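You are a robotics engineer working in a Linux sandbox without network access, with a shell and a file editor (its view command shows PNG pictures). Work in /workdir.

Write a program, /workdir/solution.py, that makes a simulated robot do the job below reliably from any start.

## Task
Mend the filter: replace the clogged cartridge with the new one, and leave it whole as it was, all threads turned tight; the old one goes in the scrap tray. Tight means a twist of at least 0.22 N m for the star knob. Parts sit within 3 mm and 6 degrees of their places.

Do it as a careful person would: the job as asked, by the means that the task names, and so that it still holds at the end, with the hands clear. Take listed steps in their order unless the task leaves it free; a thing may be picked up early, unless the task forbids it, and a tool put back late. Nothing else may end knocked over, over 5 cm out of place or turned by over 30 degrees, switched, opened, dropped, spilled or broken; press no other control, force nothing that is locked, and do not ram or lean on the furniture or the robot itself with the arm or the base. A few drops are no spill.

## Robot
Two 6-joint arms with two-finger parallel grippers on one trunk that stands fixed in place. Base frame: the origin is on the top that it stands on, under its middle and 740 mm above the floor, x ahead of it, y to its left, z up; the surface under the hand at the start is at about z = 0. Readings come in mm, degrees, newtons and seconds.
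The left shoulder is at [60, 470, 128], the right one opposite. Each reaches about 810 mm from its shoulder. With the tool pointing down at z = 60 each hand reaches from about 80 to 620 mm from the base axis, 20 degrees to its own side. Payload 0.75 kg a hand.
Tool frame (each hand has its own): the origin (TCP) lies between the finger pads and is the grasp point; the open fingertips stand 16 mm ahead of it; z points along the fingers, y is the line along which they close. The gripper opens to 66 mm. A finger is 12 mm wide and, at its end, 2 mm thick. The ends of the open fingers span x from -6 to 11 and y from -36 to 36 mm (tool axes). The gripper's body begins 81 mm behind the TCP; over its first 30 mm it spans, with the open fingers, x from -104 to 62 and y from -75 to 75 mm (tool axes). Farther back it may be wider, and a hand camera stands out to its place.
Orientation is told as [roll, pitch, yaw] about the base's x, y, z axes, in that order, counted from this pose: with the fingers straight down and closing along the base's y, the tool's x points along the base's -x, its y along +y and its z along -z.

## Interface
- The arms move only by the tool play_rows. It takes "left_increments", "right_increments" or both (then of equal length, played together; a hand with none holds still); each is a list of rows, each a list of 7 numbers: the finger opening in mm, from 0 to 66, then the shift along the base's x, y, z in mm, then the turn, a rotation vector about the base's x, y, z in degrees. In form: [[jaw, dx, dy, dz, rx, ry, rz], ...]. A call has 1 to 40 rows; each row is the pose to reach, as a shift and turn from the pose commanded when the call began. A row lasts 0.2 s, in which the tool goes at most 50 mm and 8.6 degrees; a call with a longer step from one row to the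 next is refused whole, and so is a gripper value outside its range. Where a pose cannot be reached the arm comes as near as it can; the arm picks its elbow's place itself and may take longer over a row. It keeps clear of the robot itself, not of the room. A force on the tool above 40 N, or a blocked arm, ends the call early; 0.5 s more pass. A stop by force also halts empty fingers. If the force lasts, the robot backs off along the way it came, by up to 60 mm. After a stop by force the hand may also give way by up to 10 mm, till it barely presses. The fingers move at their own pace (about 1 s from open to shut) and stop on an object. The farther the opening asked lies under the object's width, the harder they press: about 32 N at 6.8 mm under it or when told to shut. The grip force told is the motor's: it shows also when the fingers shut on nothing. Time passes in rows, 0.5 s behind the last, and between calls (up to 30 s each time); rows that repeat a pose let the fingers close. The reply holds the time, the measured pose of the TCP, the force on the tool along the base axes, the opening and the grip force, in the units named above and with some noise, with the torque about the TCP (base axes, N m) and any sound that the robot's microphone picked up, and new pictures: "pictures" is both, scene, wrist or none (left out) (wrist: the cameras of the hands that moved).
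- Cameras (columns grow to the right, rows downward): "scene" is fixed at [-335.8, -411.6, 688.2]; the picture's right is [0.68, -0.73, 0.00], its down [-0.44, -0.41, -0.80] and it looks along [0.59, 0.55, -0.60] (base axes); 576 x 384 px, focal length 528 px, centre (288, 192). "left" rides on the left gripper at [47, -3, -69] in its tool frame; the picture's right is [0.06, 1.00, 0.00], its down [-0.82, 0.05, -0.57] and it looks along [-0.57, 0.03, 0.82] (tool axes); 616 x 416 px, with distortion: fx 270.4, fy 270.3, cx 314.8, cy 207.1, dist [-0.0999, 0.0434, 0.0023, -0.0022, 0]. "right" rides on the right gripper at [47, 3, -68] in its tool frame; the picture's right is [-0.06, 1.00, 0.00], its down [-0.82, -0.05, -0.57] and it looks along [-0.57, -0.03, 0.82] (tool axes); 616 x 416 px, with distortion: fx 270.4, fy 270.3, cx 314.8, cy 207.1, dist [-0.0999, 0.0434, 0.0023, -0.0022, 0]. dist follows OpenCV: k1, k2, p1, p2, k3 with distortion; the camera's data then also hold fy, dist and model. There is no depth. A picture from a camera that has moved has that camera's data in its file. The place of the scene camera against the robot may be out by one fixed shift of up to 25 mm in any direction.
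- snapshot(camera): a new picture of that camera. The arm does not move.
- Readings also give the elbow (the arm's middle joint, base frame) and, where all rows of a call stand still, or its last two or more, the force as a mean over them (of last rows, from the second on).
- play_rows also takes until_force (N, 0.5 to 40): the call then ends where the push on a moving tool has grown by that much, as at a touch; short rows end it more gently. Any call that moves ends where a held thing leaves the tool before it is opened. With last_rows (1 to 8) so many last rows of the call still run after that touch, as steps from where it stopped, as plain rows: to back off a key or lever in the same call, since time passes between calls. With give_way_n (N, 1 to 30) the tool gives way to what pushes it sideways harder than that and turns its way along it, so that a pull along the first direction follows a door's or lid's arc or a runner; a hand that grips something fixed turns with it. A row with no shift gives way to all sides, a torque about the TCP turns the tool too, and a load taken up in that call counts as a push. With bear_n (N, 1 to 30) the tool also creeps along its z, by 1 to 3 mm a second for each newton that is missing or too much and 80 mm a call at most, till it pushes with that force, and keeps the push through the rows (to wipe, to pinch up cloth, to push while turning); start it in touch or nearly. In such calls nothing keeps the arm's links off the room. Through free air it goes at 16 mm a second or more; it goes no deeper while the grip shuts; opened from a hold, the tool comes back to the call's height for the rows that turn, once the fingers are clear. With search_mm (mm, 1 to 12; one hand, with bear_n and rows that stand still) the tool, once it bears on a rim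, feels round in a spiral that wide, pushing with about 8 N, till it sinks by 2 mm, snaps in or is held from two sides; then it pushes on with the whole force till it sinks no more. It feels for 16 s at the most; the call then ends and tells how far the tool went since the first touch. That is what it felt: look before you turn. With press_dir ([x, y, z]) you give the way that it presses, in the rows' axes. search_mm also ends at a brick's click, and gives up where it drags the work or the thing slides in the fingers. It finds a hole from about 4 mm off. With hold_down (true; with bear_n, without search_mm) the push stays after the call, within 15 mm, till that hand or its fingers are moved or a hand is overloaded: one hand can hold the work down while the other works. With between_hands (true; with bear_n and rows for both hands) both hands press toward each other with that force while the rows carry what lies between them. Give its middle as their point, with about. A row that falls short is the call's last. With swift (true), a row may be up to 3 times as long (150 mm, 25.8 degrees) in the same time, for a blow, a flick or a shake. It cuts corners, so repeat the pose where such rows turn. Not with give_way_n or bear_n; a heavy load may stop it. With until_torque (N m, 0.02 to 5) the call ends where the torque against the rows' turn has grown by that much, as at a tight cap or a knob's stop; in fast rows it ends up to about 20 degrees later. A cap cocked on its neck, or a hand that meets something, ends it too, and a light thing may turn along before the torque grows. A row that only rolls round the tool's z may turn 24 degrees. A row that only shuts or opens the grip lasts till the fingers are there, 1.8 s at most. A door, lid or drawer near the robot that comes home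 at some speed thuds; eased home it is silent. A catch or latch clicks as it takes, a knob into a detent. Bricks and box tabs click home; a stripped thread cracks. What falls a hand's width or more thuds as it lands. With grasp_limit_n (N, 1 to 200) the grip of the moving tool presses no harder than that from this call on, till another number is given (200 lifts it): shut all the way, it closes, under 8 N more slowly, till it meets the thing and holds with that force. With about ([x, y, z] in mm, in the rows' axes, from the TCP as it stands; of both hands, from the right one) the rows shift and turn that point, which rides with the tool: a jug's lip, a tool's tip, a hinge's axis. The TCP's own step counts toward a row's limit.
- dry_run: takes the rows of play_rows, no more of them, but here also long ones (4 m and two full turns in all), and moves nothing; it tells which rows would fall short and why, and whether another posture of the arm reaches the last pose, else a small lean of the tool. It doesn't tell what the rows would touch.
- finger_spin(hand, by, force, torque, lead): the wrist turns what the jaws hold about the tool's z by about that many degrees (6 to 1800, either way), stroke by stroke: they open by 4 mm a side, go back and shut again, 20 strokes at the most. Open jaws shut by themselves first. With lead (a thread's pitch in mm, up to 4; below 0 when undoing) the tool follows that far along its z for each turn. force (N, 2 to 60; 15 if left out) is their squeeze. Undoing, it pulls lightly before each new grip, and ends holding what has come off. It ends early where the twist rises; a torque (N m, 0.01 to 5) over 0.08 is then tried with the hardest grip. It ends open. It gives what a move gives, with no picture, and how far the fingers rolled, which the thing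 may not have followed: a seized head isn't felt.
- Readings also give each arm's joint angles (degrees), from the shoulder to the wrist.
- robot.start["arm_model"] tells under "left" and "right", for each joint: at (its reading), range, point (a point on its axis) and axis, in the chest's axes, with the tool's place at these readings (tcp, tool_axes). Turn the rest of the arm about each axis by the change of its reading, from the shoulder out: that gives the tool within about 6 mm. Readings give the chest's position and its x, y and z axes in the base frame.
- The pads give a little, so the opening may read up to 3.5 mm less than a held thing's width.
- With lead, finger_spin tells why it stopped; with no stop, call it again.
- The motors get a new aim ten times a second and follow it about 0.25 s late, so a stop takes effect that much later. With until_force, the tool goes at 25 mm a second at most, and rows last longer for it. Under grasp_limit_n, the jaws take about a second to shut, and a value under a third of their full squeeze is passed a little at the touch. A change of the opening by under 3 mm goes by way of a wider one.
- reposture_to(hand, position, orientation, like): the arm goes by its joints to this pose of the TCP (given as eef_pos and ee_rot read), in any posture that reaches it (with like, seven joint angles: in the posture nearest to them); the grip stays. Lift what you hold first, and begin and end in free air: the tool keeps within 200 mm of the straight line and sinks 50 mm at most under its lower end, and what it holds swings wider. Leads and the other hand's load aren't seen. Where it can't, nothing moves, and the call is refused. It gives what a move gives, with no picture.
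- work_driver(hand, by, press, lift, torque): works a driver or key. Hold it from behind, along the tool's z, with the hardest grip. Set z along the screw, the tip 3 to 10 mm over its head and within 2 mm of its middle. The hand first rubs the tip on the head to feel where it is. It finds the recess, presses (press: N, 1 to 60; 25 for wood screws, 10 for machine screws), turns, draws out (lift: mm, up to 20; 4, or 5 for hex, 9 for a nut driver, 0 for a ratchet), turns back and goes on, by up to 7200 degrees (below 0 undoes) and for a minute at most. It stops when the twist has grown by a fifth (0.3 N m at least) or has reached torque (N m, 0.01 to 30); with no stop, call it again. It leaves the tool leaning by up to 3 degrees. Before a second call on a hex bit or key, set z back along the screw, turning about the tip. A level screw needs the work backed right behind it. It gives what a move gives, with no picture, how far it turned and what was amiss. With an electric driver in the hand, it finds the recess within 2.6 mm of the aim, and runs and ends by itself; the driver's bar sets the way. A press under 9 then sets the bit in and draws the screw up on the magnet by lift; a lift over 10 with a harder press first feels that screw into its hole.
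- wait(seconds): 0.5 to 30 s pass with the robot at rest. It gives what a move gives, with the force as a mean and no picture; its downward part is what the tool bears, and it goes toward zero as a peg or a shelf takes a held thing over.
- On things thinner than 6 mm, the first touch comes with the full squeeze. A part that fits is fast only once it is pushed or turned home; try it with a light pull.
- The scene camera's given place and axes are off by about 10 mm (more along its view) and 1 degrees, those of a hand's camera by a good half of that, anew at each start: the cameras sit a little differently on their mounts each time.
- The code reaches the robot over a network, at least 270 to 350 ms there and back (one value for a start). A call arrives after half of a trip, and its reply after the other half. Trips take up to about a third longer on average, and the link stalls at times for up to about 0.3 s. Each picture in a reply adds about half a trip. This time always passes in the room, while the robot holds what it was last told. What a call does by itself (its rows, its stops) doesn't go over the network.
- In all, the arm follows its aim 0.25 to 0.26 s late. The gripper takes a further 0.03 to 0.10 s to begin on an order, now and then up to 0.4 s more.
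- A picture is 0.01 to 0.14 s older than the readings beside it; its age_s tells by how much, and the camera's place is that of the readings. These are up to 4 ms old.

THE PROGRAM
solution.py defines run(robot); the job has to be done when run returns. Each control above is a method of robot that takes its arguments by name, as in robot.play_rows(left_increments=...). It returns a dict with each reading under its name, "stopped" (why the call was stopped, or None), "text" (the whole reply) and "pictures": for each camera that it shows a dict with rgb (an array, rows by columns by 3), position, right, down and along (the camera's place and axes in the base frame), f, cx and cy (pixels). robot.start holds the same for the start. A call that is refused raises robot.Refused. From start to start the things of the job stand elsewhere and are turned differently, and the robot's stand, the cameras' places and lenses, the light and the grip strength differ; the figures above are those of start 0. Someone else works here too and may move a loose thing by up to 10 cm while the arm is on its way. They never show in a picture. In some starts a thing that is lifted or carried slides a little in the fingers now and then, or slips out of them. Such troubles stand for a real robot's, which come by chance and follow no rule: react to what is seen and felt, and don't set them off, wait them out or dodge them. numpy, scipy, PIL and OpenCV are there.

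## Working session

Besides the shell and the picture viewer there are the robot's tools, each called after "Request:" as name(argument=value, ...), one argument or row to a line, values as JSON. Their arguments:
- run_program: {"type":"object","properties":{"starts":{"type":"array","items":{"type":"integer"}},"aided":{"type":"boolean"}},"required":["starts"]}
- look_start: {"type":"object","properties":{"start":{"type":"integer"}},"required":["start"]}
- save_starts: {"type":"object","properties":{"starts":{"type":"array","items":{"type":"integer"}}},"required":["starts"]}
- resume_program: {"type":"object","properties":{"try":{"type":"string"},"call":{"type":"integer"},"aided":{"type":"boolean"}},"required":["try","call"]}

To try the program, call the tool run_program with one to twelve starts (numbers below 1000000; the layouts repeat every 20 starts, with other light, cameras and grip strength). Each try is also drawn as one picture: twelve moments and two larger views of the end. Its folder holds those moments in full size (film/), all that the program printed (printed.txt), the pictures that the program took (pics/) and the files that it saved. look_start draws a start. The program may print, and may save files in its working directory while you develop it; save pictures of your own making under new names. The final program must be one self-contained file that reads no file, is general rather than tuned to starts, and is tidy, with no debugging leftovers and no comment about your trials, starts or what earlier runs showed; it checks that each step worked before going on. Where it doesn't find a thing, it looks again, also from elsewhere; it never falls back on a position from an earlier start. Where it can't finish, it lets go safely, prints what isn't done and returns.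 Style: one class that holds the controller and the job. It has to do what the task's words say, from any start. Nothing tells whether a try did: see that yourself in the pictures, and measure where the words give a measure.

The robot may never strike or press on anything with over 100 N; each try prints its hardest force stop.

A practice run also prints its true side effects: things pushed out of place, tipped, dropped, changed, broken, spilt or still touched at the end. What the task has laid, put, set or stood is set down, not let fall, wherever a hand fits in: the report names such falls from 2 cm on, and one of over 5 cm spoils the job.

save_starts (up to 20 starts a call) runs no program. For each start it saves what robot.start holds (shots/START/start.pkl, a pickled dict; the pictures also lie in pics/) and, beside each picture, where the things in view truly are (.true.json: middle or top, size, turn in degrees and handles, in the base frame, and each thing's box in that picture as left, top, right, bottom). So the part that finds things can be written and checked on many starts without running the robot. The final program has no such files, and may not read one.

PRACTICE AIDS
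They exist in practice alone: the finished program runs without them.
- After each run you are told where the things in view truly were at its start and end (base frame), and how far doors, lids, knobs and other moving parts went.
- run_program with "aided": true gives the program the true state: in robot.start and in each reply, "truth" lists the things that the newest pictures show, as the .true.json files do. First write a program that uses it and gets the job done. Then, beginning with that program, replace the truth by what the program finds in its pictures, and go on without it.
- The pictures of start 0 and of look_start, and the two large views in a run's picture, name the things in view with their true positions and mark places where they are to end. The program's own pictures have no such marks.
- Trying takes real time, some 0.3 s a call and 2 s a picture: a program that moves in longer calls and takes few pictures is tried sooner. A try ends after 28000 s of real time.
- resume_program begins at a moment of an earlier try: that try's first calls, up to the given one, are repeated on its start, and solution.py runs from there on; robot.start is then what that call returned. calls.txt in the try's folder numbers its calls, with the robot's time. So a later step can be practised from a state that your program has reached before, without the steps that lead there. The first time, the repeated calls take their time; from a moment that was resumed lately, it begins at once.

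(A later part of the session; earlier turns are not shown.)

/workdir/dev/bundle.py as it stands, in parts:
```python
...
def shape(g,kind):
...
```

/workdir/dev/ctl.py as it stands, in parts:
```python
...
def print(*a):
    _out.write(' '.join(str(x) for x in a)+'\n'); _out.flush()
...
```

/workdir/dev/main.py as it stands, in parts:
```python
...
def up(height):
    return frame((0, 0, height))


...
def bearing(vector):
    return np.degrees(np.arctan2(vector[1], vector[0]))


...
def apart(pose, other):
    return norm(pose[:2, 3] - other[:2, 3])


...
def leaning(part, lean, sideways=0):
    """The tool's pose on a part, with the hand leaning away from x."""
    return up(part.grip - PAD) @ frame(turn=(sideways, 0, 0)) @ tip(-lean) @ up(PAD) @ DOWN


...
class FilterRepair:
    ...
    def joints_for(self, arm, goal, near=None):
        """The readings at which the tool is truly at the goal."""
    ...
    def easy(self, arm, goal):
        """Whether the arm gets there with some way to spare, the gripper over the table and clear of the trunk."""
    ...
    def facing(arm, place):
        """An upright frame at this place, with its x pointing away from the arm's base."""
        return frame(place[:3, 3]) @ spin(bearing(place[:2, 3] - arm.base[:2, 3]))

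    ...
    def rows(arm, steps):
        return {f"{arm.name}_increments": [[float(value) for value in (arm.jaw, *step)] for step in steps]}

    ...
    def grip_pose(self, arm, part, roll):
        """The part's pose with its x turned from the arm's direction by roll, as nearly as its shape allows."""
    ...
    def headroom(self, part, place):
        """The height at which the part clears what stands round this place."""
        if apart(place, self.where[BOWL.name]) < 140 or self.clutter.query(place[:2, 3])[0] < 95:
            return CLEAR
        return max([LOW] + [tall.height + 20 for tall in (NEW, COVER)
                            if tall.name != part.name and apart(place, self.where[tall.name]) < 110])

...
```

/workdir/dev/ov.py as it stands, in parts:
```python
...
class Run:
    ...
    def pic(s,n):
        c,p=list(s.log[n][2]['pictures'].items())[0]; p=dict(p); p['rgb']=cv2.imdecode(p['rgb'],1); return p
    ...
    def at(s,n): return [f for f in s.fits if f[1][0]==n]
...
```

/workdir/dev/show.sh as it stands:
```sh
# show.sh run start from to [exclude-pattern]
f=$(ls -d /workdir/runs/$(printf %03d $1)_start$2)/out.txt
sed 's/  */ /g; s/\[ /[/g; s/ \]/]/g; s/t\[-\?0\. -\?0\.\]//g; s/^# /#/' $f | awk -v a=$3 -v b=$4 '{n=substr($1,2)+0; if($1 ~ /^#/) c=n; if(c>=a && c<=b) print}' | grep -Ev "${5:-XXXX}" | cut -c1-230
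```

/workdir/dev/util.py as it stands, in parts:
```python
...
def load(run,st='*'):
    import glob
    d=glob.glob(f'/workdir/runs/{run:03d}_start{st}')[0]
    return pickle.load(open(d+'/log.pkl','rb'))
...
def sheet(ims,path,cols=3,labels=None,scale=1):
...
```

Request:
run_program(
  starts=[9,10,11,12,13,14,15,16,17,18,19,20],
  aided=true,
)

```text
start 9: the program ran to its end; ended at 924 s after 353 calls; force stops 0; side effects: filter old on the floor; filter old was dropped, not set down; picture: runs/026_start9/film.png
truly, at the start (base frame, mm): new cartridge middle [164.0, -233.0, 45.0], turned 30.0 degrees; filter cover middle [140.0, -50.0, 110.0], turned -90.0 degrees; star knob middle [140.0, -50.0, 157.0], turned -90.0 degrees; filter scrap top [223.0, 219.0, 4.0], turned -55.0 degrees; oil filter leaflet middle [408.0, -130.0, 133.0], turned -88.0 degrees; oil filter bowl middle [140.0, -50.0, 78.0], turned -90.0 degrees; scrap tray middle [223.0, 219.0, 18.0], turned -55.0 degrees
truly, at the end (base frame, mm): new cartridge middle [164.0, -233.0, 45.0], turned 30.0 degrees; filter cover middle [350.0, -458.0, 33.0], turned -166.0 degrees; star knob middle [343.0, -534.0, 15.0], turned 138.0 degrees; filter scrap top [224.0, 220.0, 4.0], turned -55.0 degrees; scrap tray middle [224.0, 220.0, 18.0], turned -55.0 degrees; oil filter leaflet middle [408.0, -130.0, 133.0], turned -88.0 degrees
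DROP knob [ 282. -400.  205.]
knob: it is not between the fingers
Done: take off the knob
Done: take off the cover
DROP clogged cartridge [188.  88. 135.]
clogged cartridge: it is not between the fingers
Stopped: the clogged cartridge is not to be found. Not done: put the clogged cartridge in the tray, fit the new cartridge, refit the cover, tighten the knob.
clock 923.3 calls 354 cpu 199

start 10: the program ran to its end; ended at 654 s after 324 calls; force stops 11, the hardest at 48 N; side effects: none; picture: runs/026_start10/film.png
truly, at the start (base frame, mm): new cartridge middle [40.0, -190.0, 45.0], turned -106.0 degrees; filter cover middle [240.0, -50.0, 110.0], turned -90.0 degrees; star knob middle [240.0, -50.0, 157.0], turned -90.0 degrees; filter scrap top [236.0, 202.0, 4.0], turned -125.0 degrees; oil filter bowl middle [240.0, -50.0, 78.0], turned -90.0 degrees; oil filter leaflet middle [523.0, -164.0, 133.0], turned -103.0 degrees; scrap tray middle [236.0, 202.0, 18.0], turned -125.0 degrees
truly, at the end (base frame, mm): new cartridge middle [40.0, -190.0, 45.0], turned -106.0 degrees; filter cover middle [240.0, -50.0, 110.0], turned -90.0 degrees; star knob middle [406.0, -138.0, 15.0], turned 170.0 degrees; filter scrap top [236.0, 202.0, 4.0], turned -125.0 degrees; scrap tray middle [236.0, 202.0, 18.0], turned -125.0 degrees; oil filter leaflet middle [535.0, -166.0, 133.0], turned -104.0 degrees
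DROP knob [ 287. -248.  204.]
knob: it is not between the fingers
knob: the right arm was stopped: stopped in row 4 (right hand): the force on the tool passed its limit at 40 N (the readings are from after the stop); the commanded pose is now the measured one
knob: the right arm was stopped: stopped in row 4 (right hand): the force on the tool passed its limit at 40 N (the readings are from after the stop); the commanded pose is now the measured one
knob: the right arm was stopped: stopped in row 4 (right hand): the force on the tool passed its limit at 40 N (the readings are from after the stop); the commanded pose is now the measured one
knob: the right arm was stopped: stopped in row 3 (right hand): the force on the tool passed its limit at 48 N (the readings are from after the stop); the commanded pose is now the measured one
knob: the right arm was stopped: stopped in row 4 (right hand): the force on the tool passed its limit at 42 N (the readings are from after the stop); the commanded pose is now the measured one
knob: the right arm was stopped: stopped in row 4 (right hand): the force on the tool passed its limit at 45 N (the readings are from after the stop); the commanded pose is now the measured one
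knob: the right arm was stopped: stopped in row 4 (right hand): the force on the tool passed its limit at 40 N (the readings are from after the stop); the commanded pose is now the measured one
knob: the right arm was stopped: stopped in row 3 (right hand): the force on the tool passed its limit at 40 N (the readings are from after the stop); the commanded pose is now the measured one
knob: the right arm was stopped: stopped in row 3 (right hand): the force on the tool passed its limit at 40 N (the readings are from after the stop); the commanded pose is now the measured one
knob: the right arm was stopped: stopped in row 2 (right hand): the force on the tool passed its limit at 42 N (the readings are from after the stop); the commanded pose is now the measured one
knob: the right arm was stopped: stopped in row 4 (right hand): the force on the tool passed its limit at 40 N (the readings are from after the stop); the commanded pose is now the measured one
Stopped: the knob went wrong time and again. Not done: take off the knob, take off the cover, put the clogged cartridge in the tray, fit the new cartridge, refit the cover, tighten the knob.
clock 654.1 calls 325 cpu 53

start 11: the program ran to its end; ended at 458 s after 192 calls; force stops 0; side effects: none; picture: runs/026_start11/film.png
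truly, at the start (base frame, mm): new cartridge middle [266.0, -264.0, 45.0], turned -136.0 degrees; filter cover middle [190.0, 0.0, 110.0], turned -90.0 degrees; star knob middle [190.0, 0.0, 157.0], turned -90.0 degrees; filter scrap top [275.0, 281.0, 4.0], turned -120.0 degrees; oil filter leaflet middle [472.0, -90.0, 133.0], turned -83.0 degrees; oil filter bowl middle [190.0, 0.0, 78.0], turned -90.0 degrees; scrap tray middle [275.0, 281.0, 18.0], turned -120.0 degrees
truly, at the end (base frame, mm): new cartridge middle [266.0, -264.0, 45.0], turned -136.0 degrees; filter cover middle [351.0, -162.0, 34.0], turned -22.0 degrees; star knob middle [335.0, -538.0, 15.0], turned -42.0 degrees; clogged cartridge middle [192.0, -2.0, 67.0], turned -91.0 degrees; filter scrap top [275.0, 281.0, 4.0], turned -120.0 degrees; scrap tray middle [275.0, 281.0, 18.0], turned -120.0 degrees
Done: take off the knob
DROP cover [ 254. -195.  243.]
cover: it is not between the fingers
Stopped: the cover lies where the right hand cannot take it. Not done: take off the cover, put the clogged cartridge in the tray, fit the new cartridge, refit the cover, tighten the knob.
clock 457.4 calls 193 cpu 75

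start 12: the program ran to its end; ended at 368 s after 157 calls; force stops 0; side effects: none; picture: runs/026_start12/film.png
truly, at the start (base frame, mm): new cartridge middle [215.0, 212.0, 45.0], turned -91.0 degrees; filter cover middle [160.0, 50.0, 110.0], turned 90.0 degrees; star knob middle [160.0, 50.0, 157.0], turned 90.0 degrees; filter scrap top [129.0, -209.0, 4.0], turned 100.0 degrees; oil filter bowl middle [160.0, 50.0, 78.0], turned 90.0 degrees; scrap tray middle [129.0, -209.0, 18.0], turned 100.0 degrees
truly, at the end (base frame, mm): new cartridge middle [215.0, 212.0, 45.0], turned -91.0 degrees; filter cover middle [160.0, 50.0, 110.0], turned 90.0 degrees; star knob middle [203.0, 145.0, 31.0], turned 88.0 degrees; filter scrap top [129.0, -209.0, 4.0], turned 100.0 degrees; scrap tray middle [129.0, -209.0, 18.0], turned 100.0 degrees
DROP knob [197. 170. 205.]
knob: it is not between the fingers
Stopped: the knob lies where the left hand cannot take it. Not done: take off the knob, take off the cover, put the clogged cartridge in the tray, fit the new cartridge, refit the cover, tighten the knob.
clock 367.8 calls 158 cpu 56

start 13: the program ran to its end; ended at 1254 s after 602 calls; force stops 0; side effects: none; picture: runs/026_start13/film.png
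truly, at the start (base frame, mm): new cartridge middle [253.0, -222.0, 45.0], turned -155.0 degrees; filter cover middle [140.0, -50.0, 110.0], turned -90.0 degrees; star knob middle [140.0, -50.0, 157.0], turned -90.0 degrees; filter scrap top [232.0, 199.0, 4.0], turned -115.0 degrees; oil filter leaflet middle [461.0, -61.0, 133.0], turned -93.0 degrees; scrap tray middle [232.0, 199.0, 18.0], turned -115.0 degrees; oil filter bowl middle [140.0, -50.0, 78.0], turned -90.0 degrees
truly, at the end (base frame, mm): new cartridge middle [140.0, -50.0, 67.0], turned -127.0 degrees; filter cover middle [140.0, -50.0, 110.0], turned -87.0 degrees; star knob middle [140.0, -50.0, 165.0], turned -71.0 degrees; clogged cartridge middle [233.0, 194.0, 49.0], turned 51.0 degrees; filter scrap top [232.0, 199.0, 4.0], turned -115.0 degrees; scrap tray middle [232.0, 199.0, 18.0], turned -115.0 degrees
DROP knob [ 265. -348.   77.]
knob: it is not between the fingers
knob: it is not where it was
Done: take off the knob
Done: take off the cover
DROP clogged cartridge [235. 197. 138.]
clogged cartridge: it is not between the fingers
Done: put the clogged cartridge in the tray
Done: fit the new cartridge
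DROP cover [ 310. -377.  176.]
cover: it is not between the fingers
Done: refit the cover
Done: tighten the knob
clock 1253.9 calls 603 cpu 143

start 14: the program ran to its end; ended at 345 s after 166 calls; force stops 0; side effects: none; picture: runs/026_start14/film.png
truly, at the start (base frame, mm): new cartridge middle [263.0, 308.0, 45.0], turned 31.0 degrees; filter cover middle [160.0, 100.0, 110.0], turned 90.0 degrees; star knob middle [160.0, 100.0, 157.0], turned 90.0 degrees; filter scrap top [66.0, -181.0, 4.0], turned 76.0 degrees
truly, at the end (base frame, mm): new cartridge middle [263.0, 308.0, 45.0], turned 31.0 degrees; filter cover middle [160.0, 100.0, 110.0], turned 90.0 degrees; star knob middle [217.0, 400.0, 17.0], turned -45.0 degrees; filter scrap top [66.0, -181.0, 4.0], turned 76.0 degrees
DROP knob [265. 410. 137.]
knob: it is not between the fingers
Stopped: the knob lies where the left hand cannot take it. Not done: take off the knob, take off the cover, put the clogged cartridge in the tray, fit the new cartridge, refit the cover, tighten the knob.
clock 344.9 calls 167 cpu 45

start 15: the program ran to its end; ended at 1094 s after 497 calls; force stops 0; side effects: none; picture: runs/026_start15/film.png
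truly, at the start (base frame, mm): new cartridge middle [177.0, -277.0, 45.0], turned 39.0 degrees; filter cover middle [190.0, 0.0, 110.0], turned -90.0 degrees; star knob middle [190.0, 0.0, 157.0], turned -90.0 degrees; filter scrap top [305.0, 249.0, 4.0], turned -91.0 degrees; oil filter leaflet middle [465.0, -84.0, 133.0], turned -83.0 degrees; oil filter bowl middle [190.0, 0.0, 78.0], turned -90.0 degrees; scrap tray middle [305.0, 249.0, 18.0], turned -91.0 degrees
truly, at the end (base frame, mm): filter cover middle [189.0, 1.0, 110.0], turned -89.0 degrees; star knob middle [190.0, 0.0, 165.0], turned 165.0 degrees; clogged cartridge middle [306.0, 248.0, 49.0], turned -57.0 degrees; filter scrap top [305.0, 249.0, 4.0], turned -91.0 degrees; scrap tray middle [305.0, 249.0, 18.0], turned -91.0 degrees
DROP knob [ 339. -532.   79.]
knob: it is not between the fingers
knob: it is not where it was
Done: take off the knob
DROP cover [ 259. -303.  173.]
cover: it is not between the fingers
Done: take off the cover
Done: put the clogged cartridge in the tray
DROP new cartridge [ 178. -132.  259.]
new cartridge: it is not between the fingers
Done: fit the new cartridge
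Done: refit the cover
Done: tighten the knob
clock 1093.6 calls 498 cpu 95

start 16: the program ran to its end; ended at 1198 s after 525 calls; force stops 0; side effects: none; picture: runs/026_start16/film.png
truly, at the start (base frame, mm): new cartridge middle [157.0, -242.0, 45.0], turned -70.0 degrees; filter cover middle [190.0, 0.0, 110.0], turned -90.0 degrees; star knob middle [190.0, 0.0, 157.0], turned -90.0 degrees; filter scrap top [162.0, 277.0, 4.0], turned -53.0 degrees; oil filter leaflet middle [467.0, -40.0, 133.0], turned -80.0 degrees; oil filter bowl middle [190.0, 0.0, 78.0], turned -90.0 degrees; scrap tray middle [162.0, 277.0, 18.0], turned -53.0 degrees
truly, at the end (base frame, mm): new cartridge middle [190.0, -1.0, 67.0], turned -67.0 degrees; filter cover middle [190.0, -1.0, 110.0], turned -90.0 degrees; star knob middle [190.0, 0.0, 165.0], turned -15.0 degrees; clogged cartridge middle [162.0, 273.0, 49.0], turned -71.0 degrees; filter scrap top [162.0, 277.0, 4.0], turned -53.0 degrees; scrap tray middle [162.0, 277.0, 18.0], turned -53.0 degrees
DROP knob [ 251. -217.  135.]
knob: it is not between the fingers
Done: take off the knob
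Done: take off the cover
DROP clogged cartridge [173. 129. 262.]
clogged cartridge: it is not between the fingers
Done: put the clogged cartridge in the tray
Done: fit the new cartridge
Done: refit the cover
DROP knob [ 304. -400.   75.]
knob: it is not between the fingers
Done: tighten the knob
clock 1197.5 calls 526 cpu 128

start 17: the program ran to its end; ended at 1284 s after 524 calls; force stops 0; side effects: none; picture: runs/026_start17/film.png
truly, at the start (base frame, mm): new cartridge middle [104.0, -237.0, 45.0], turned 164.0 degrees; filter cover middle [190.0, 0.0, 110.0], turned -90.0 degrees; star knob middle [190.0, 0.0, 157.0], turned -90.0 degrees; filter scrap top [261.0, 259.0, 4.0], turned -87.0 degrees; oil filter bowl middle [190.0, 0.0, 78.0], turned -90.0 degrees; oil filter leaflet middle [473.0, -7.0, 133.0], turned -89.0 degrees; scrap tray middle [261.0, 259.0, 18.0], turned -87.0 degrees
truly, at the end (base frame, mm): new cartridge middle [190.0, 1.0, 67.0], turned 161.0 degrees; filter cover middle [196.0, -20.0, 134.0], turned -97.0 degrees; star knob middle [333.0, -540.0, 15.0], turned -164.0 degrees; clogged cartridge middle [262.0, 260.0, 49.0], turned 175.0 degrees; filter scrap top [261.0, 261.0, 4.0], turned -87.0 degrees; scrap tray middle [261.0, 261.0, 18.0], turned -87.0 degrees
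DROP knob [ 303. -406.   77.]
knob: it is not between the fingers
Done: take off the knob
Done: take off the cover
DROP clogged cartridge [223. 134. 257.]
clogged cartridge: it is not between the fingers
Done: put the clogged cartridge in the tray
Done: fit the new cartridge
DROP cover [185.   9. 241.]
cover: it is not between the fingers
Stopped: the filter is not to be found. Not done: refit the cover, tighten the knob.
clock 1283.7 calls 525 cpu 229

start 18: the program ran to its end; ended at 1368 s after 375 calls; force stops 0; side effects: none; picture: runs/026_start18/film.png
truly, at the start (base frame, mm): new cartridge middle [159.0, -213.0, 45.0], turned 78.0 degrees; filter cover middle [190.0, 0.0, 110.0], turned -90.0 degrees; star knob middle [190.0, 0.0, 157.0], turned -90.0 degrees; filter scrap top [198.0, 252.0, 4.0], turned -102.0 degrees; oil filter leaflet middle [472.0, -32.0, 133.0], turned -107.0 degrees; oil filter bowl middle [190.0, 0.0, 78.0], turned -90.0 degrees; scrap tray middle [198.0, 252.0, 18.0], turned -102.0 degrees
truly, at the end (base frame, mm): new cartridge middle [137.0, -192.0, 45.0], turned 68.0 degrees; filter cover middle [182.0, -254.0, 33.0], turned -106.0 degrees; star knob middle [336.0, -534.0, 15.0], turned -102.0 degrees; clogged cartridge middle [190.0, 0.0, 67.0], turned -90.0 degrees; filter scrap top [198.0, 252.0, 4.0], turned -102.0 degrees; scrap tray middle [198.0, 252.0, 18.0], turned -102.0 degrees
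DROP knob [ 242. -205.  204.]
knob: it is not between the fingers
Done: take off the knob
DROP cover [ 305. -314.  111.]
cover: it is not between the fingers
Stopped: the cover is not to be found. Not done: take off the cover, put the clogged cartridge in the tray, fit the new cartridge, refit the cover, tighten the knob.
clock 1367.3 calls 376 cpu 635

start 19: the program ran to its end; ended at 1021 s after 279 calls; force stops 0; side effects: none; picture: runs/026_start19/film.png
truly, at the start (base frame, mm): new cartridge middle [132.0, -247.0, 45.0], turned -131.0 degrees; filter cover middle [190.0, 0.0, 110.0], turned -90.0 degrees; star knob middle [190.0, 0.0, 157.0], turned -90.0 degrees; filter scrap top [240.0, 273.0, 4.0], turned -91.0 degrees; oil filter leaflet middle [440.0, -128.0, 133.0], turned -98.0 degrees; oil filter bowl middle [190.0, 0.0, 78.0], turned -90.0 degrees; scrap tray middle [240.0, 273.0, 18.0], turned -91.0 degrees
truly, at the end (base frame, mm): new cartridge middle [132.0, -247.0, 45.0], turned -131.0 degrees; filter cover middle [198.0, -20.0, 134.0], turned -99.0 degrees; star knob middle [341.0, -525.0, 15.0], turned -162.0 degrees; clogged cartridge middle [190.0, 1.0, 67.0], turned -92.0 degrees; filter scrap top [240.0, 273.0, 4.0], turned -91.0 degrees; scrap tray middle [240.0, 273.0, 18.0], turned -91.0 degrees; oil filter leaflet middle [440.0, -128.0, 133.0], turned -98.0 degrees
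Done: take off the knob
DROP cover [228. -98. 240.]
cover: it is not between the fingers
Stopped: the cover is not to be found. Not done: take off the cover, put the clogged cartridge in the tray, fit the new cartridge, refit the cover, tighten the knob.
clock 1020.6 calls 280 cpu 501

start 20: the program ran to its end; ended at 809 s after 384 calls; force stops 0; side effects: none; picture: runs/026_start20/film.png
truly, at the start (base frame, mm): new cartridge middle [225.0, -269.0, 45.0], turned -105.0 degrees; filter cover middle [240.0, -50.0, 110.0], turned -90.0 degrees; star knob middle [240.0, -50.0, 157.0], turned -90.0 degrees; filter scrap top [150.0, 224.0, 4.0], turned -55.0 degrees; oil filter bowl middle [240.0, -50.0, 78.0], turned -90.0 degrees; oil filter leaflet middle [535.0, -46.0, 133.0], turned -102.0 degrees; scrap tray middle [150.0, 224.0, 18.0], turned -55.0 degrees
truly, at the end (base frame, mm): new cartridge middle [239.0, -50.0, 67.0], turned -91.0 degrees; filter cover middle [240.0, -51.0, 110.0], turned -59.0 degrees; star knob middle [240.0, -50.0, 165.0], turned -83.0 degrees; clogged cartridge middle [152.0, 221.0, 49.0], turned -89.0 degrees; filter scrap top [150.0, 224.0, 4.0], turned -55.0 degrees; scrap tray middle [150.0, 224.0, 18.0], turned -55.0 degrees
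Done: take off the knob
DROP cover [ 288. -249.  239.]
cover: it is not between the fingers
Done: take off the cover
Done: put the clogged cartridge in the tray
DROP new cartridge [ 219. -182.  130.]
new cartridge: it is not between the fingers
Done: fit the new cartridge
DROP cover [ 294. -268.  243.]
cover: it is not between the fingers
Done: refit the cover
Done: tighten the knob
clock 808.9 calls 385 cpu 79
```

```bash
cd /workdir/dev; cat > dr.py <<'E'
import pickle,glob,sys,re,numpy as np
TRUE={"knob":"star knob","cover":"filter cover"}
spec=[]
for d in sorted(glob.glob(f'/workdir/runs/{int(sys.argv[1]):03d}_start*')):
    L=pickle.load(open(d+'/dev.pkl','rb'))['log']; names=re.findall(r'DROP ([a-z ]+) \[',open(d+'/printed.txt').read())
    for i,(n,k,o) in enumerate(L):
        if n!='play_rows': continue
        a='left' if 'left_increments' in k else 'right'; rows=k[a+'_increments']
        q=i-1
        while L[q][0]!='play_rows' and q>0: q-=1
        if rows[-1][0] in(46,48,62) and names:
            nm=names.pop(0); nm=TRUE.get(nm,nm); kk=[r[0]>0 for r in rows].index(True)
            p=np.array(L[q][2][a+'_eef_pos'])+rows[kk][1:4]; v=np.linalg.norm(np.array(rows[kk+1][1:4])-rows[kk][1:4])*5
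            e=[(m,t) for m in range(i+1,min(len(L),i+30)) if L[m][2]['pictures'] for t in L[m][2].get('truth') or [] if t['name']==nm]
            print(d[-7:],i,nm,p.round(),'v%.0f'%v,'->',e and ([x[0] for x in e[:3]],e[0][1]['centre'],e[0][1].get('tilt')))
E
python dr.py 26
```

```text
start10 112 star knob [ 262. -172.  206.] v131 -> ([120, 122, 126], [406.0, -138.0, 15.0], 180)
start11 149 filter cover [ 238. -127.  238.] v135 -> ([156, 158, 166], [351.0, -162.0, 34.0], 121)
start12 117 star knob [194. 142. 193.] v89 -> ([125, 127, 135], [203.0, 145.0, 31.0], 65)
start13 120 star knob [ 259. -331.   94.] v76 -> ([128, 130], [158.0, -362.0, 15.0], 180)Traceback (most recent call last):
  File "/workdir/dev/dr.py", line 13, in <module>
    p=np.array(L[q][2][a+'_eef_pos'])+rows[kk][1:4]; v=np.linalg.norm(np.array(rows[kk+1][1:4])-rows[kk][1:4])*5
                                                                               ~~~~^^^^^^
IndexError: list index out of range
```

```bash
cd /workdir/dev; sed -i 's/if rows\[-1\]\[0\] in(46,48,62) and names/if rows[-1][0] in(46,48,62) and len(rows)>3 and names/' dr.py; python dr.py 26
```

```text
start10 112 star knob [ 262. -172.  206.] v131 -> ([120, 122, 126], [406.0, -138.0, 15.0], 180)
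start11 149 filter cover [ 238. -127.  238.] v135 -> ([156, 158, 166], [351.0, -162.0, 34.0], 121)
start12 117 star knob [194. 142. 193.] v89 -> ([125, 127, 135], [203.0, 145.0, 31.0], 65)
start13 120 star knob [ 259. -331.   94.] v76 -> ([128, 130], [158.0, -362.0, 15.0], 180)
start13 236 clogged cartridge [ 347. -537.   37.] v36 -> []
start13 314 filter cover [211. 143. 138.] v116 -> ([323, 325, 327], [345.0, -430.0, 33.0], 0)
start14 117 star knob [259. 378. 137.] v91 -> ([125, 127, 141], [217.0, 400.0, 17.0], 65)
start15 115 star knob [ 341. -526.   81.] v43 -> ([123, 125, 129], [234.0, -476.0, 15.0], 180)
start15 191 filter cover [ 330. -539.   34.] v31 -> ([195, 199, 201], [190.0, 0.0, 110.0], 0)
start15 236 new cartridge [ 248. -236.  166.] v134 -> ([244, 246, 250], [169.0, -289.0, 45.0], 0)
start16 114 star knob [ 232. -148.  142.] v104 -> ([122, 124, 128], [198.0, -257.0, 17.0], 65)
start16 147 clogged cartridge [ 346. -533.   33.] v29 -> []
start16 173 star knob [ 347. -524.   34.] v31 -> ([177, 181, 183], [343.0, -531.0, 15.0], 0)
start17 115 star knob [ 284. -343.   81.] v139 -> ([123, 125, 128], [214.0, -348.0, 15.0], 180)
start17 173 clogged cartridge [ 317. -541.   33.] v30 -> []
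start17 245 filter cover [201.  74. 263.] v110 -> ([254, 256, 258], [332.0, -406.0, 33.0], 0)
start18 116 star knob [ 228. -134.  202.] v139 -> ([124, 126, 130], [254.0, -162.0, 17.0], 65)
start18 149 filter cover [ 341. -521.   32.] v30 -> ([153, 157, 159], [190.0, 0.0, 110.0], 0)
start19 153 filter cover [202. -44. 248.] v84 -> ([160, 161, 164], [198.0, -20.0, 134.0], 40)
start20 153 filter cover [ 289. -210.  235.] v111 -> ([160, 162, 166], [252.0, -205.0, 33.0], 0)
start20 244 new cartridge [ 235. -191.  125.] v27 -> ([253, 255, 257], [215.0, -218.0, 45.0], 0)
start20 303 filter cover [ 308. -284.  228.] v69 -> ([310, 312, 316], [309.0, -286.0, 33.0], 0)
_start9 115 star knob [ 265. -346.  189.] v119 -> ([123, 125, 129], [212.0, -302.0, 17.0], 65)
_start9 151 clogged cartridge [ 347. -534.   31.] v31 -> []
```

```bash
cd /workdir/dev; for s in 17 18; do grep -n "RAISED" ../runs/026_start$s/out.txt | grep set_jaws | cut -c1-60; done; cat > raw.py <<'E'
from ov import *
ims=[];L=[]
for spec in sys.argv[1:]:
    run,st,ns=spec.split(':'); R=Run(int(run),st)
    for n in map(int,ns.split(',')):
        while not R.log[n][2]['pictures']: n+=1
        im=R.pic(n)['rgb']; ims.append(np.ascontiguousarray(im[::-1,::-1] if im.shape[0]==416 else im)); L.append(f'{st}#{n} '+' '.join(f'{f[2][0].name[:3]} {f[4][0]:.2f}' for f in R.at(n)))
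sheet(ims,'/tmp/a.png',3,L)
E
python raw.py 26:10:122 26:11:158 26:12:127 26:14:127 26:19:160 26:18:225
```

```text
148:# 116   272s       set_jaws RAISED RuntimeError it is no
348:# 246   569s       set_jaws RAISED RuntimeError it is no
627:# 433  1005s       set_jaws RAISED RuntimeError it is no
150:# 117   271s       set_jaws RAISED RuntimeError it is no
299:# 215   500s       set_jaws RAISED RuntimeError it is no
```

View /tmp/a.png

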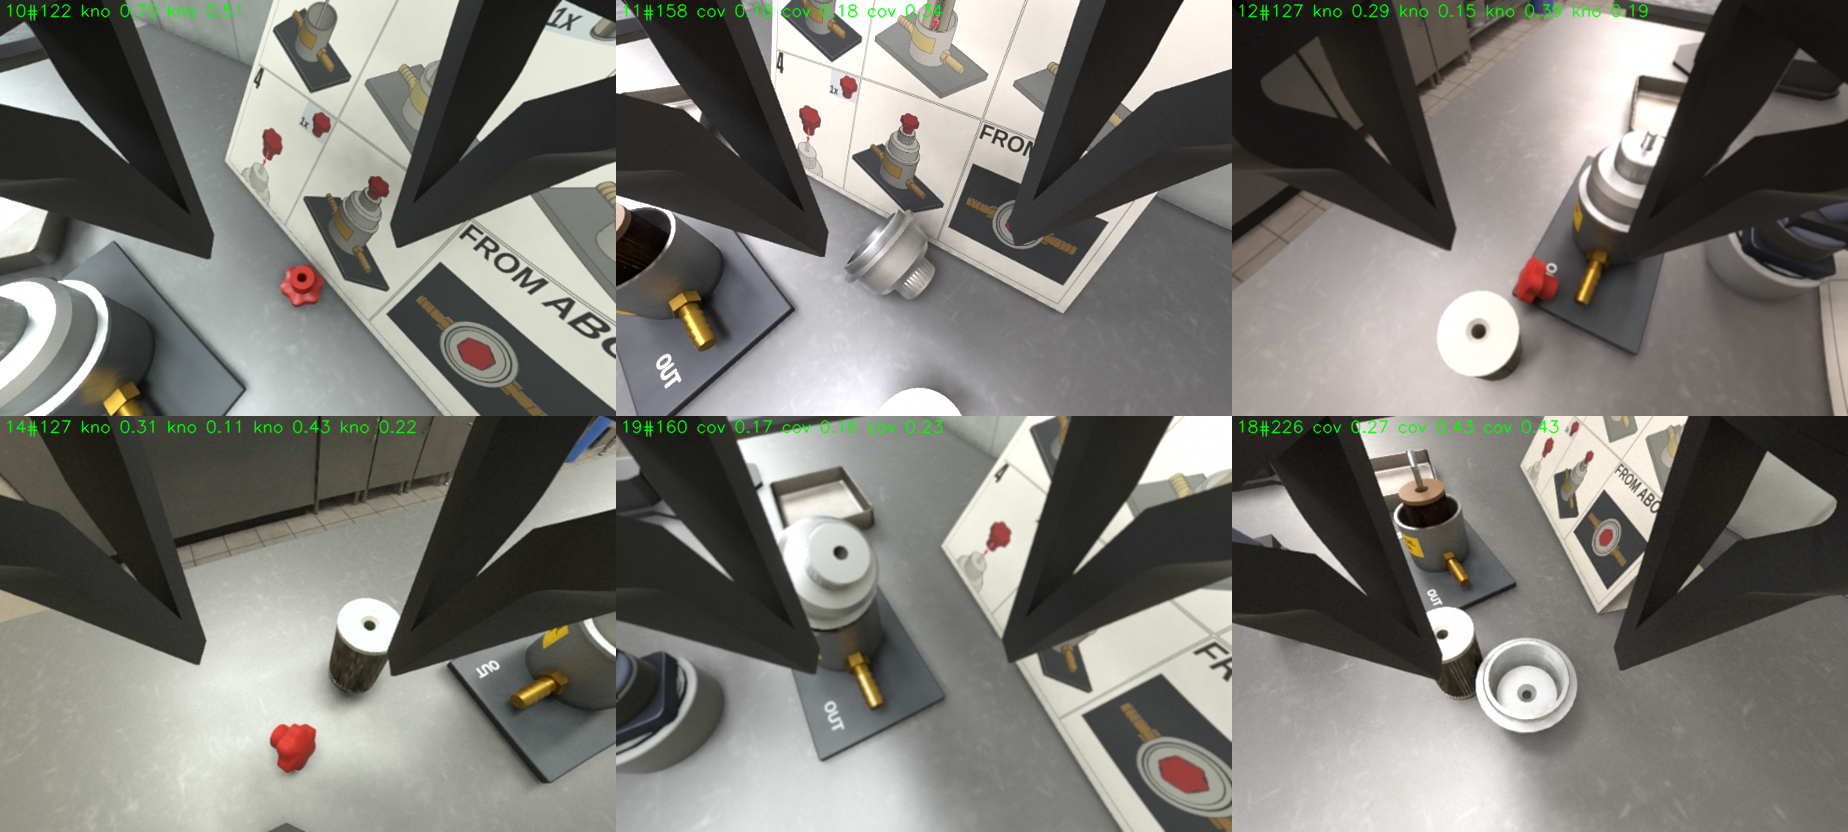

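```bash
cd /workdir/dev; cat > t25.py <<'E'
from ov import *
for st,n,k in((14,127,2),(11,158,2),(12,127,2)):
    R=Run(26,st); j=R.j; m,state=[s for s in R.states if s[0]<n][-1]; vars(j).update(state); j.now=R.log[n-1][2]
    f=R.at(n)[k]; part=f[2][0]; j.where[part.name]=f[4][1]
    arm=min(j.arms,key=lambda a:apart(a.base,f[4][1])); print(st,apart(arm.base,f[4][1]),bearing((inv(j.facing(arm,f[4][1]))@f[4][1])[:,0]),f[4][1][:3,3])
    for lean,side in product(part.leans,(0,15,-15)):
        g=j.grip_pose(arm,part,0)@leaning(part,lean,side)
        try: q=j.joints_for(arm,g).round()
        except RuntimeError as e: q='-'
        print('  ',lean,side,q,[bool(j.easy(arm,up(h)@g)) for h in(0,90,j.headroom(part,f[4][1]))])
E
python t25.py; sed -n 1,30p t17.py; python t17.py | head -40
```

```text
14 166.71791242615515 58.021027739355105 [207.7 392.5  -4.8]
   42 0 [ 79.  -9. 161. -52.  55. 151.] [True, True, True]
   42 15 [ 75.  -1. 154. -45.  61. 134.] [True, True, True]
   42 -15 [ 86. -13. 169. -62.  53. 173.] [False, True, True]
   0 0 [ 28. -20. 154.  -3.  45.  60.] [True, True, True]
   0 15 [ 35.  -9. 146. -10.  56.  72.] [True, True, True]
   0 -15 [ 14. -29. 162.  15.  36.  33.] [True, True, True]
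   20 0 [ 53. -23. 160. -32.  43. 106.] [True, True, True]
   20 15 [ 54. -10. 151. -29.  54. 102.] [True, True, True]
   20 -15 [ 49. -35. 169. -36.  32. 110.] [False, True, True]
   -20 0 [ 11.  -8. 147.  13.  57.  33.] [True, True, True]
   -20 15 [ 20.  -1. 140.   4.  64.  51.] [True, True, True]
   -20 -15 [ -1. -12. 153.  26.  53.   9.] [True, True, True]
11 413.8469123189794 51.83812005029638 [ 350.8 -175.4   -0.3]
   42 0 [  27.   17.  122.   59.   45. -119.] [True, True, True]
   42 15 [  25.   23.  113.   51.   58. -103.] [True, True, True]
   42 -15 [  29.   13.  130.   76.   33. -143.] [True, True, True]
12 362.3050256555996 -100.92138087228115 [207.  138.8   5.8]
   42 0 [  47.   26.  105.   34.   77. -137.] [True, True, True]
   42 15 [  44.   22.  113.   43.   69. -155.] [True, True, True]
   42 -15 [  49.   32.   95.   27.   88. -123.] [True, True, True]
   0 0 [  66.   13.  114.   -3.   54. -101.] [True, True, True]
   0 15 [  64.    5.  126.    3.   35. -107.] [True, True, True]
   0 -15 [ 68.  22. 102.  -5.  72. -98.] [True, True, True]
   20 0 [  56.   17.  110.   18.   63. -123.] [True, True, True]
   20 15 [  52.   11.  121.   31.   49. -140.] [True, True, True]
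   20 -15 [  58.   25.   99.   12.   78. -112.] [True, True, True]
   -20 0 [ 77.  13. 116. -28.  54. -74.] [True, True, True]
   -20 15 [ 78.   6. 128. -38.  37. -60.] [True, True, True]
   -20 -15 [ 77.  21. 105. -24.  71. -82.] [True, True, True]
from ov import *
import collections,re
O=pickle.load(open('/workdir/runs/021_start0/reach.pkl','rb')); j=Run(21,0).j; arm=j.arms[1]
rows=[]
print([ (np.round(o[2]),o[3][:160]) for o in O if 'joint' in o[3]][:4])
print(sorted(round(o[2][0]) for o in O if 'joint' in o[3])[:12], max(o[2][0] for o in O if 'every' in o[3]))
for p,goal,q,t in O:
    if 'at its end' in t: continue
    bad='body' in t
    body=moved(goal,np.c_[oblong(166,150)-[21,0],np.full(88,-95)])
    rb=norm(body[:,:2]-arm.base[:2,3],axis=1).min(); w=moved(goal,np.array([0,0,-200.]))
    rows.append((bool(bad),*p,*q,rb,norm(w[:2]-arm.base[:2,3]),norm(w-[60,-470,128]),norm(goal[:3,3]-[60,-470,128])))
A=np.array(rows); np.save('/tmp/A.npy',A)
im=np.full((600,1500,3),255,np.uint8)
for n,(i,k,nm) in enumerate(((9,11,'j3 / j5'),(13,9,'rbody / j3'),(1,4,'r / lean'))):
    x,y=A[:,i],A[:,k]; fx=lambda v:int(n*500+40+(v-x.min())/np.ptp(x)*440); fy=lambda v:int(560-(v-y.min())/np.ptp(y)*520)
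    for a in A: cv2.circle(im,(fx(a[i]),fy(a[k])),3,(0,0,255) if a[0] else (0,160,0),-1)
    for v in np.linspace(x.min(),x.max(),8): cv2.putText(im,'%.0f'%v,(fx(v)-10,590),0,.4,(0,0,0))
    for v in np.linspace(y.min(),y.max(),10): cv2.putText(im,'%.0f'%v,(n*500,fy(v)),0,.4,(0,0,0))
    cv2.putText(im,nm,(n*500+200,20),0,.6,(0,0,0))
cv2.imwrite('/tmp/a.png',im)
[(array([  88.,  -41.,  174., -103.,   27.,  -63.]), 'right hand would fall short: row 7, 8 (row 7: joint 6 at its end (1 is at the shoulder); short by 5.0 mm and 37.0 degrees; no clear posture reaches the last pos'), (array([  92.,   -5.,  140.,    0.,   83., -154.]), 'right hand would fall short: row 3, 4, 5, 6, 7, 8 (row 3: joint 6 at its end (1 is at the shoulder); short by 19.0 mm and 64.0 degrees; another posture of the a'), (array([ 102.,   -3.,  160., -157.,   27.,   -1.]), 'right hand would fall short: row 7, 8 (row 7: joint 4 at its end (1 is at the shoulder); short by 13.0 mm and 35.0 degrees; another posture of the arm reaches t'), (array([  99.,  -15.,  132.,   -2.,   78., -128.]), 'right hand would fall short: row 4, 5, 6, 7, 8 (row 4: joint 6 at its end (1 is at the shoulder); short by 18.0 mm and 52.0 degrees; another posture of the arm ')]
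[-26, -15, 16, 22, 24, 33, 36, 39, 40, 43, 46, 47] 128.40882706991565
```

```bash
cd /workdir/dev; for s in 14 11 12; do echo $s; grep "has_way" ../runs/026_start$s/out.txt | sed 's/.*-> //' | sort | uniq -c; python - <<E
import pickle,collections,re
L=pickle.load(open('/workdir/runs/026_start$s/dev.pkl','rb'))['log']
for t,c in collections.Counter(re.sub(r'short by.*','',o['text'][:170]) for n,k,o in L if n=='dry_run').items(): print(c,t)
E
done; sh show.sh 26 11 158 170 "rest\(|nudge|set_jaws|align|go\(" | cut -c1-160 | head -20
```

```text
14
     72 False
4 left hand would fall short: row 18, 19, 20 (row 18: the arm would meet the robot's body; 
4 left hand would fall short: row 16, 17, 18, 19, 20 (row 16: the arm would meet the robot's body; 
2 left hand would fall short: row 15, 16, 17, 18, 19, 20 (row 15: the arm would meet the robot's body; 
2 left hand would fall short: row 20 (row 20: the arm would meet the robot's body; 
11
    111 False
      1 True
1 every row is in reach
12
     72 False
#158 357s search(cover,[350.4 -176.9 0.]t[-0.1 0.4]b97,120) -> (0.10,[454.8 -258.6 1.1]t[-0. -0.1]b0) TRUE [351. -162. 34.]
#158 357s search(cover,[350.4 -176.9 0.]t[-0.1 0.4]b97,120) -> (0.18,[456.1 -263.7 0.6]t[0.1 0.1]b55) TRUE [351. -162. 34.]
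#158 357s search(cover,[350.4 -176.9 0.]t[-0.1 0.4]b97,120) -> (0.34,[350.8 -175.4 -0.3]t[-0.1 0.5]b97) TRUE [351. -162. 34.]
#158 357s set_right(right,cover)
#158 357s has_way(right,[351.5 -180.7 27.2]t[4.8 -38.]b-83,cover) -> False
#158 357s has_way(right,[351.5 -180.7 27.2]t[4.8 -38.]b97,cover) -> False
#158 357s has_way(right,[353. -180.5 27.]t[15.7 -36.7]b-96,cover) -> False
#158 357s has_way(right,[353. -180.5 27.]t[15.7 -36.7]b84,cover) -> False
#158 357s has_way(right,[349.9 -180.9 27.]t[-6.1 -39.4]b-70,cover) -> False
#158 357s has_way(right,[349.9 -180.9 27.]t[-6.1 -39.4]b110,cover) -> False
#158 357s set_right RAISED LookupError the cover lies where the right hand cannot take it
#158 357s pick_up RAISED LookupError the cover lies where the right hand cannot take it
#158 357s park RAISED LookupError the cover lies where the right hand cannot take it
#158 357s recover(left)
#159 364s ease(left) -> [278.9 469. 290.8]t[-0.1 0.1]b180 F[-1.1 0.5 -2.8] Tz -0.01 w 66.0
#164 375s park(left,cover)
#164 375s pick_up(left,cover)
#164 375s find(left,cover)
#166 381s search(cover,[350.8 -175.4 0.]t[-0.1 0.5]b97,120) -> (0.40,[335.6 -168. 0.9]t[-0. 0.1]b0) TRUE [351. -162. 34.]
#166 381s search(cover,[350.8 -175.4 0.]t[-0.1 0.5]b97,120) -> (0.39,[328.7 -160.9 -2.1]t[-0.1 0.1]b-50) TRUE [351. -162. 34.]
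```

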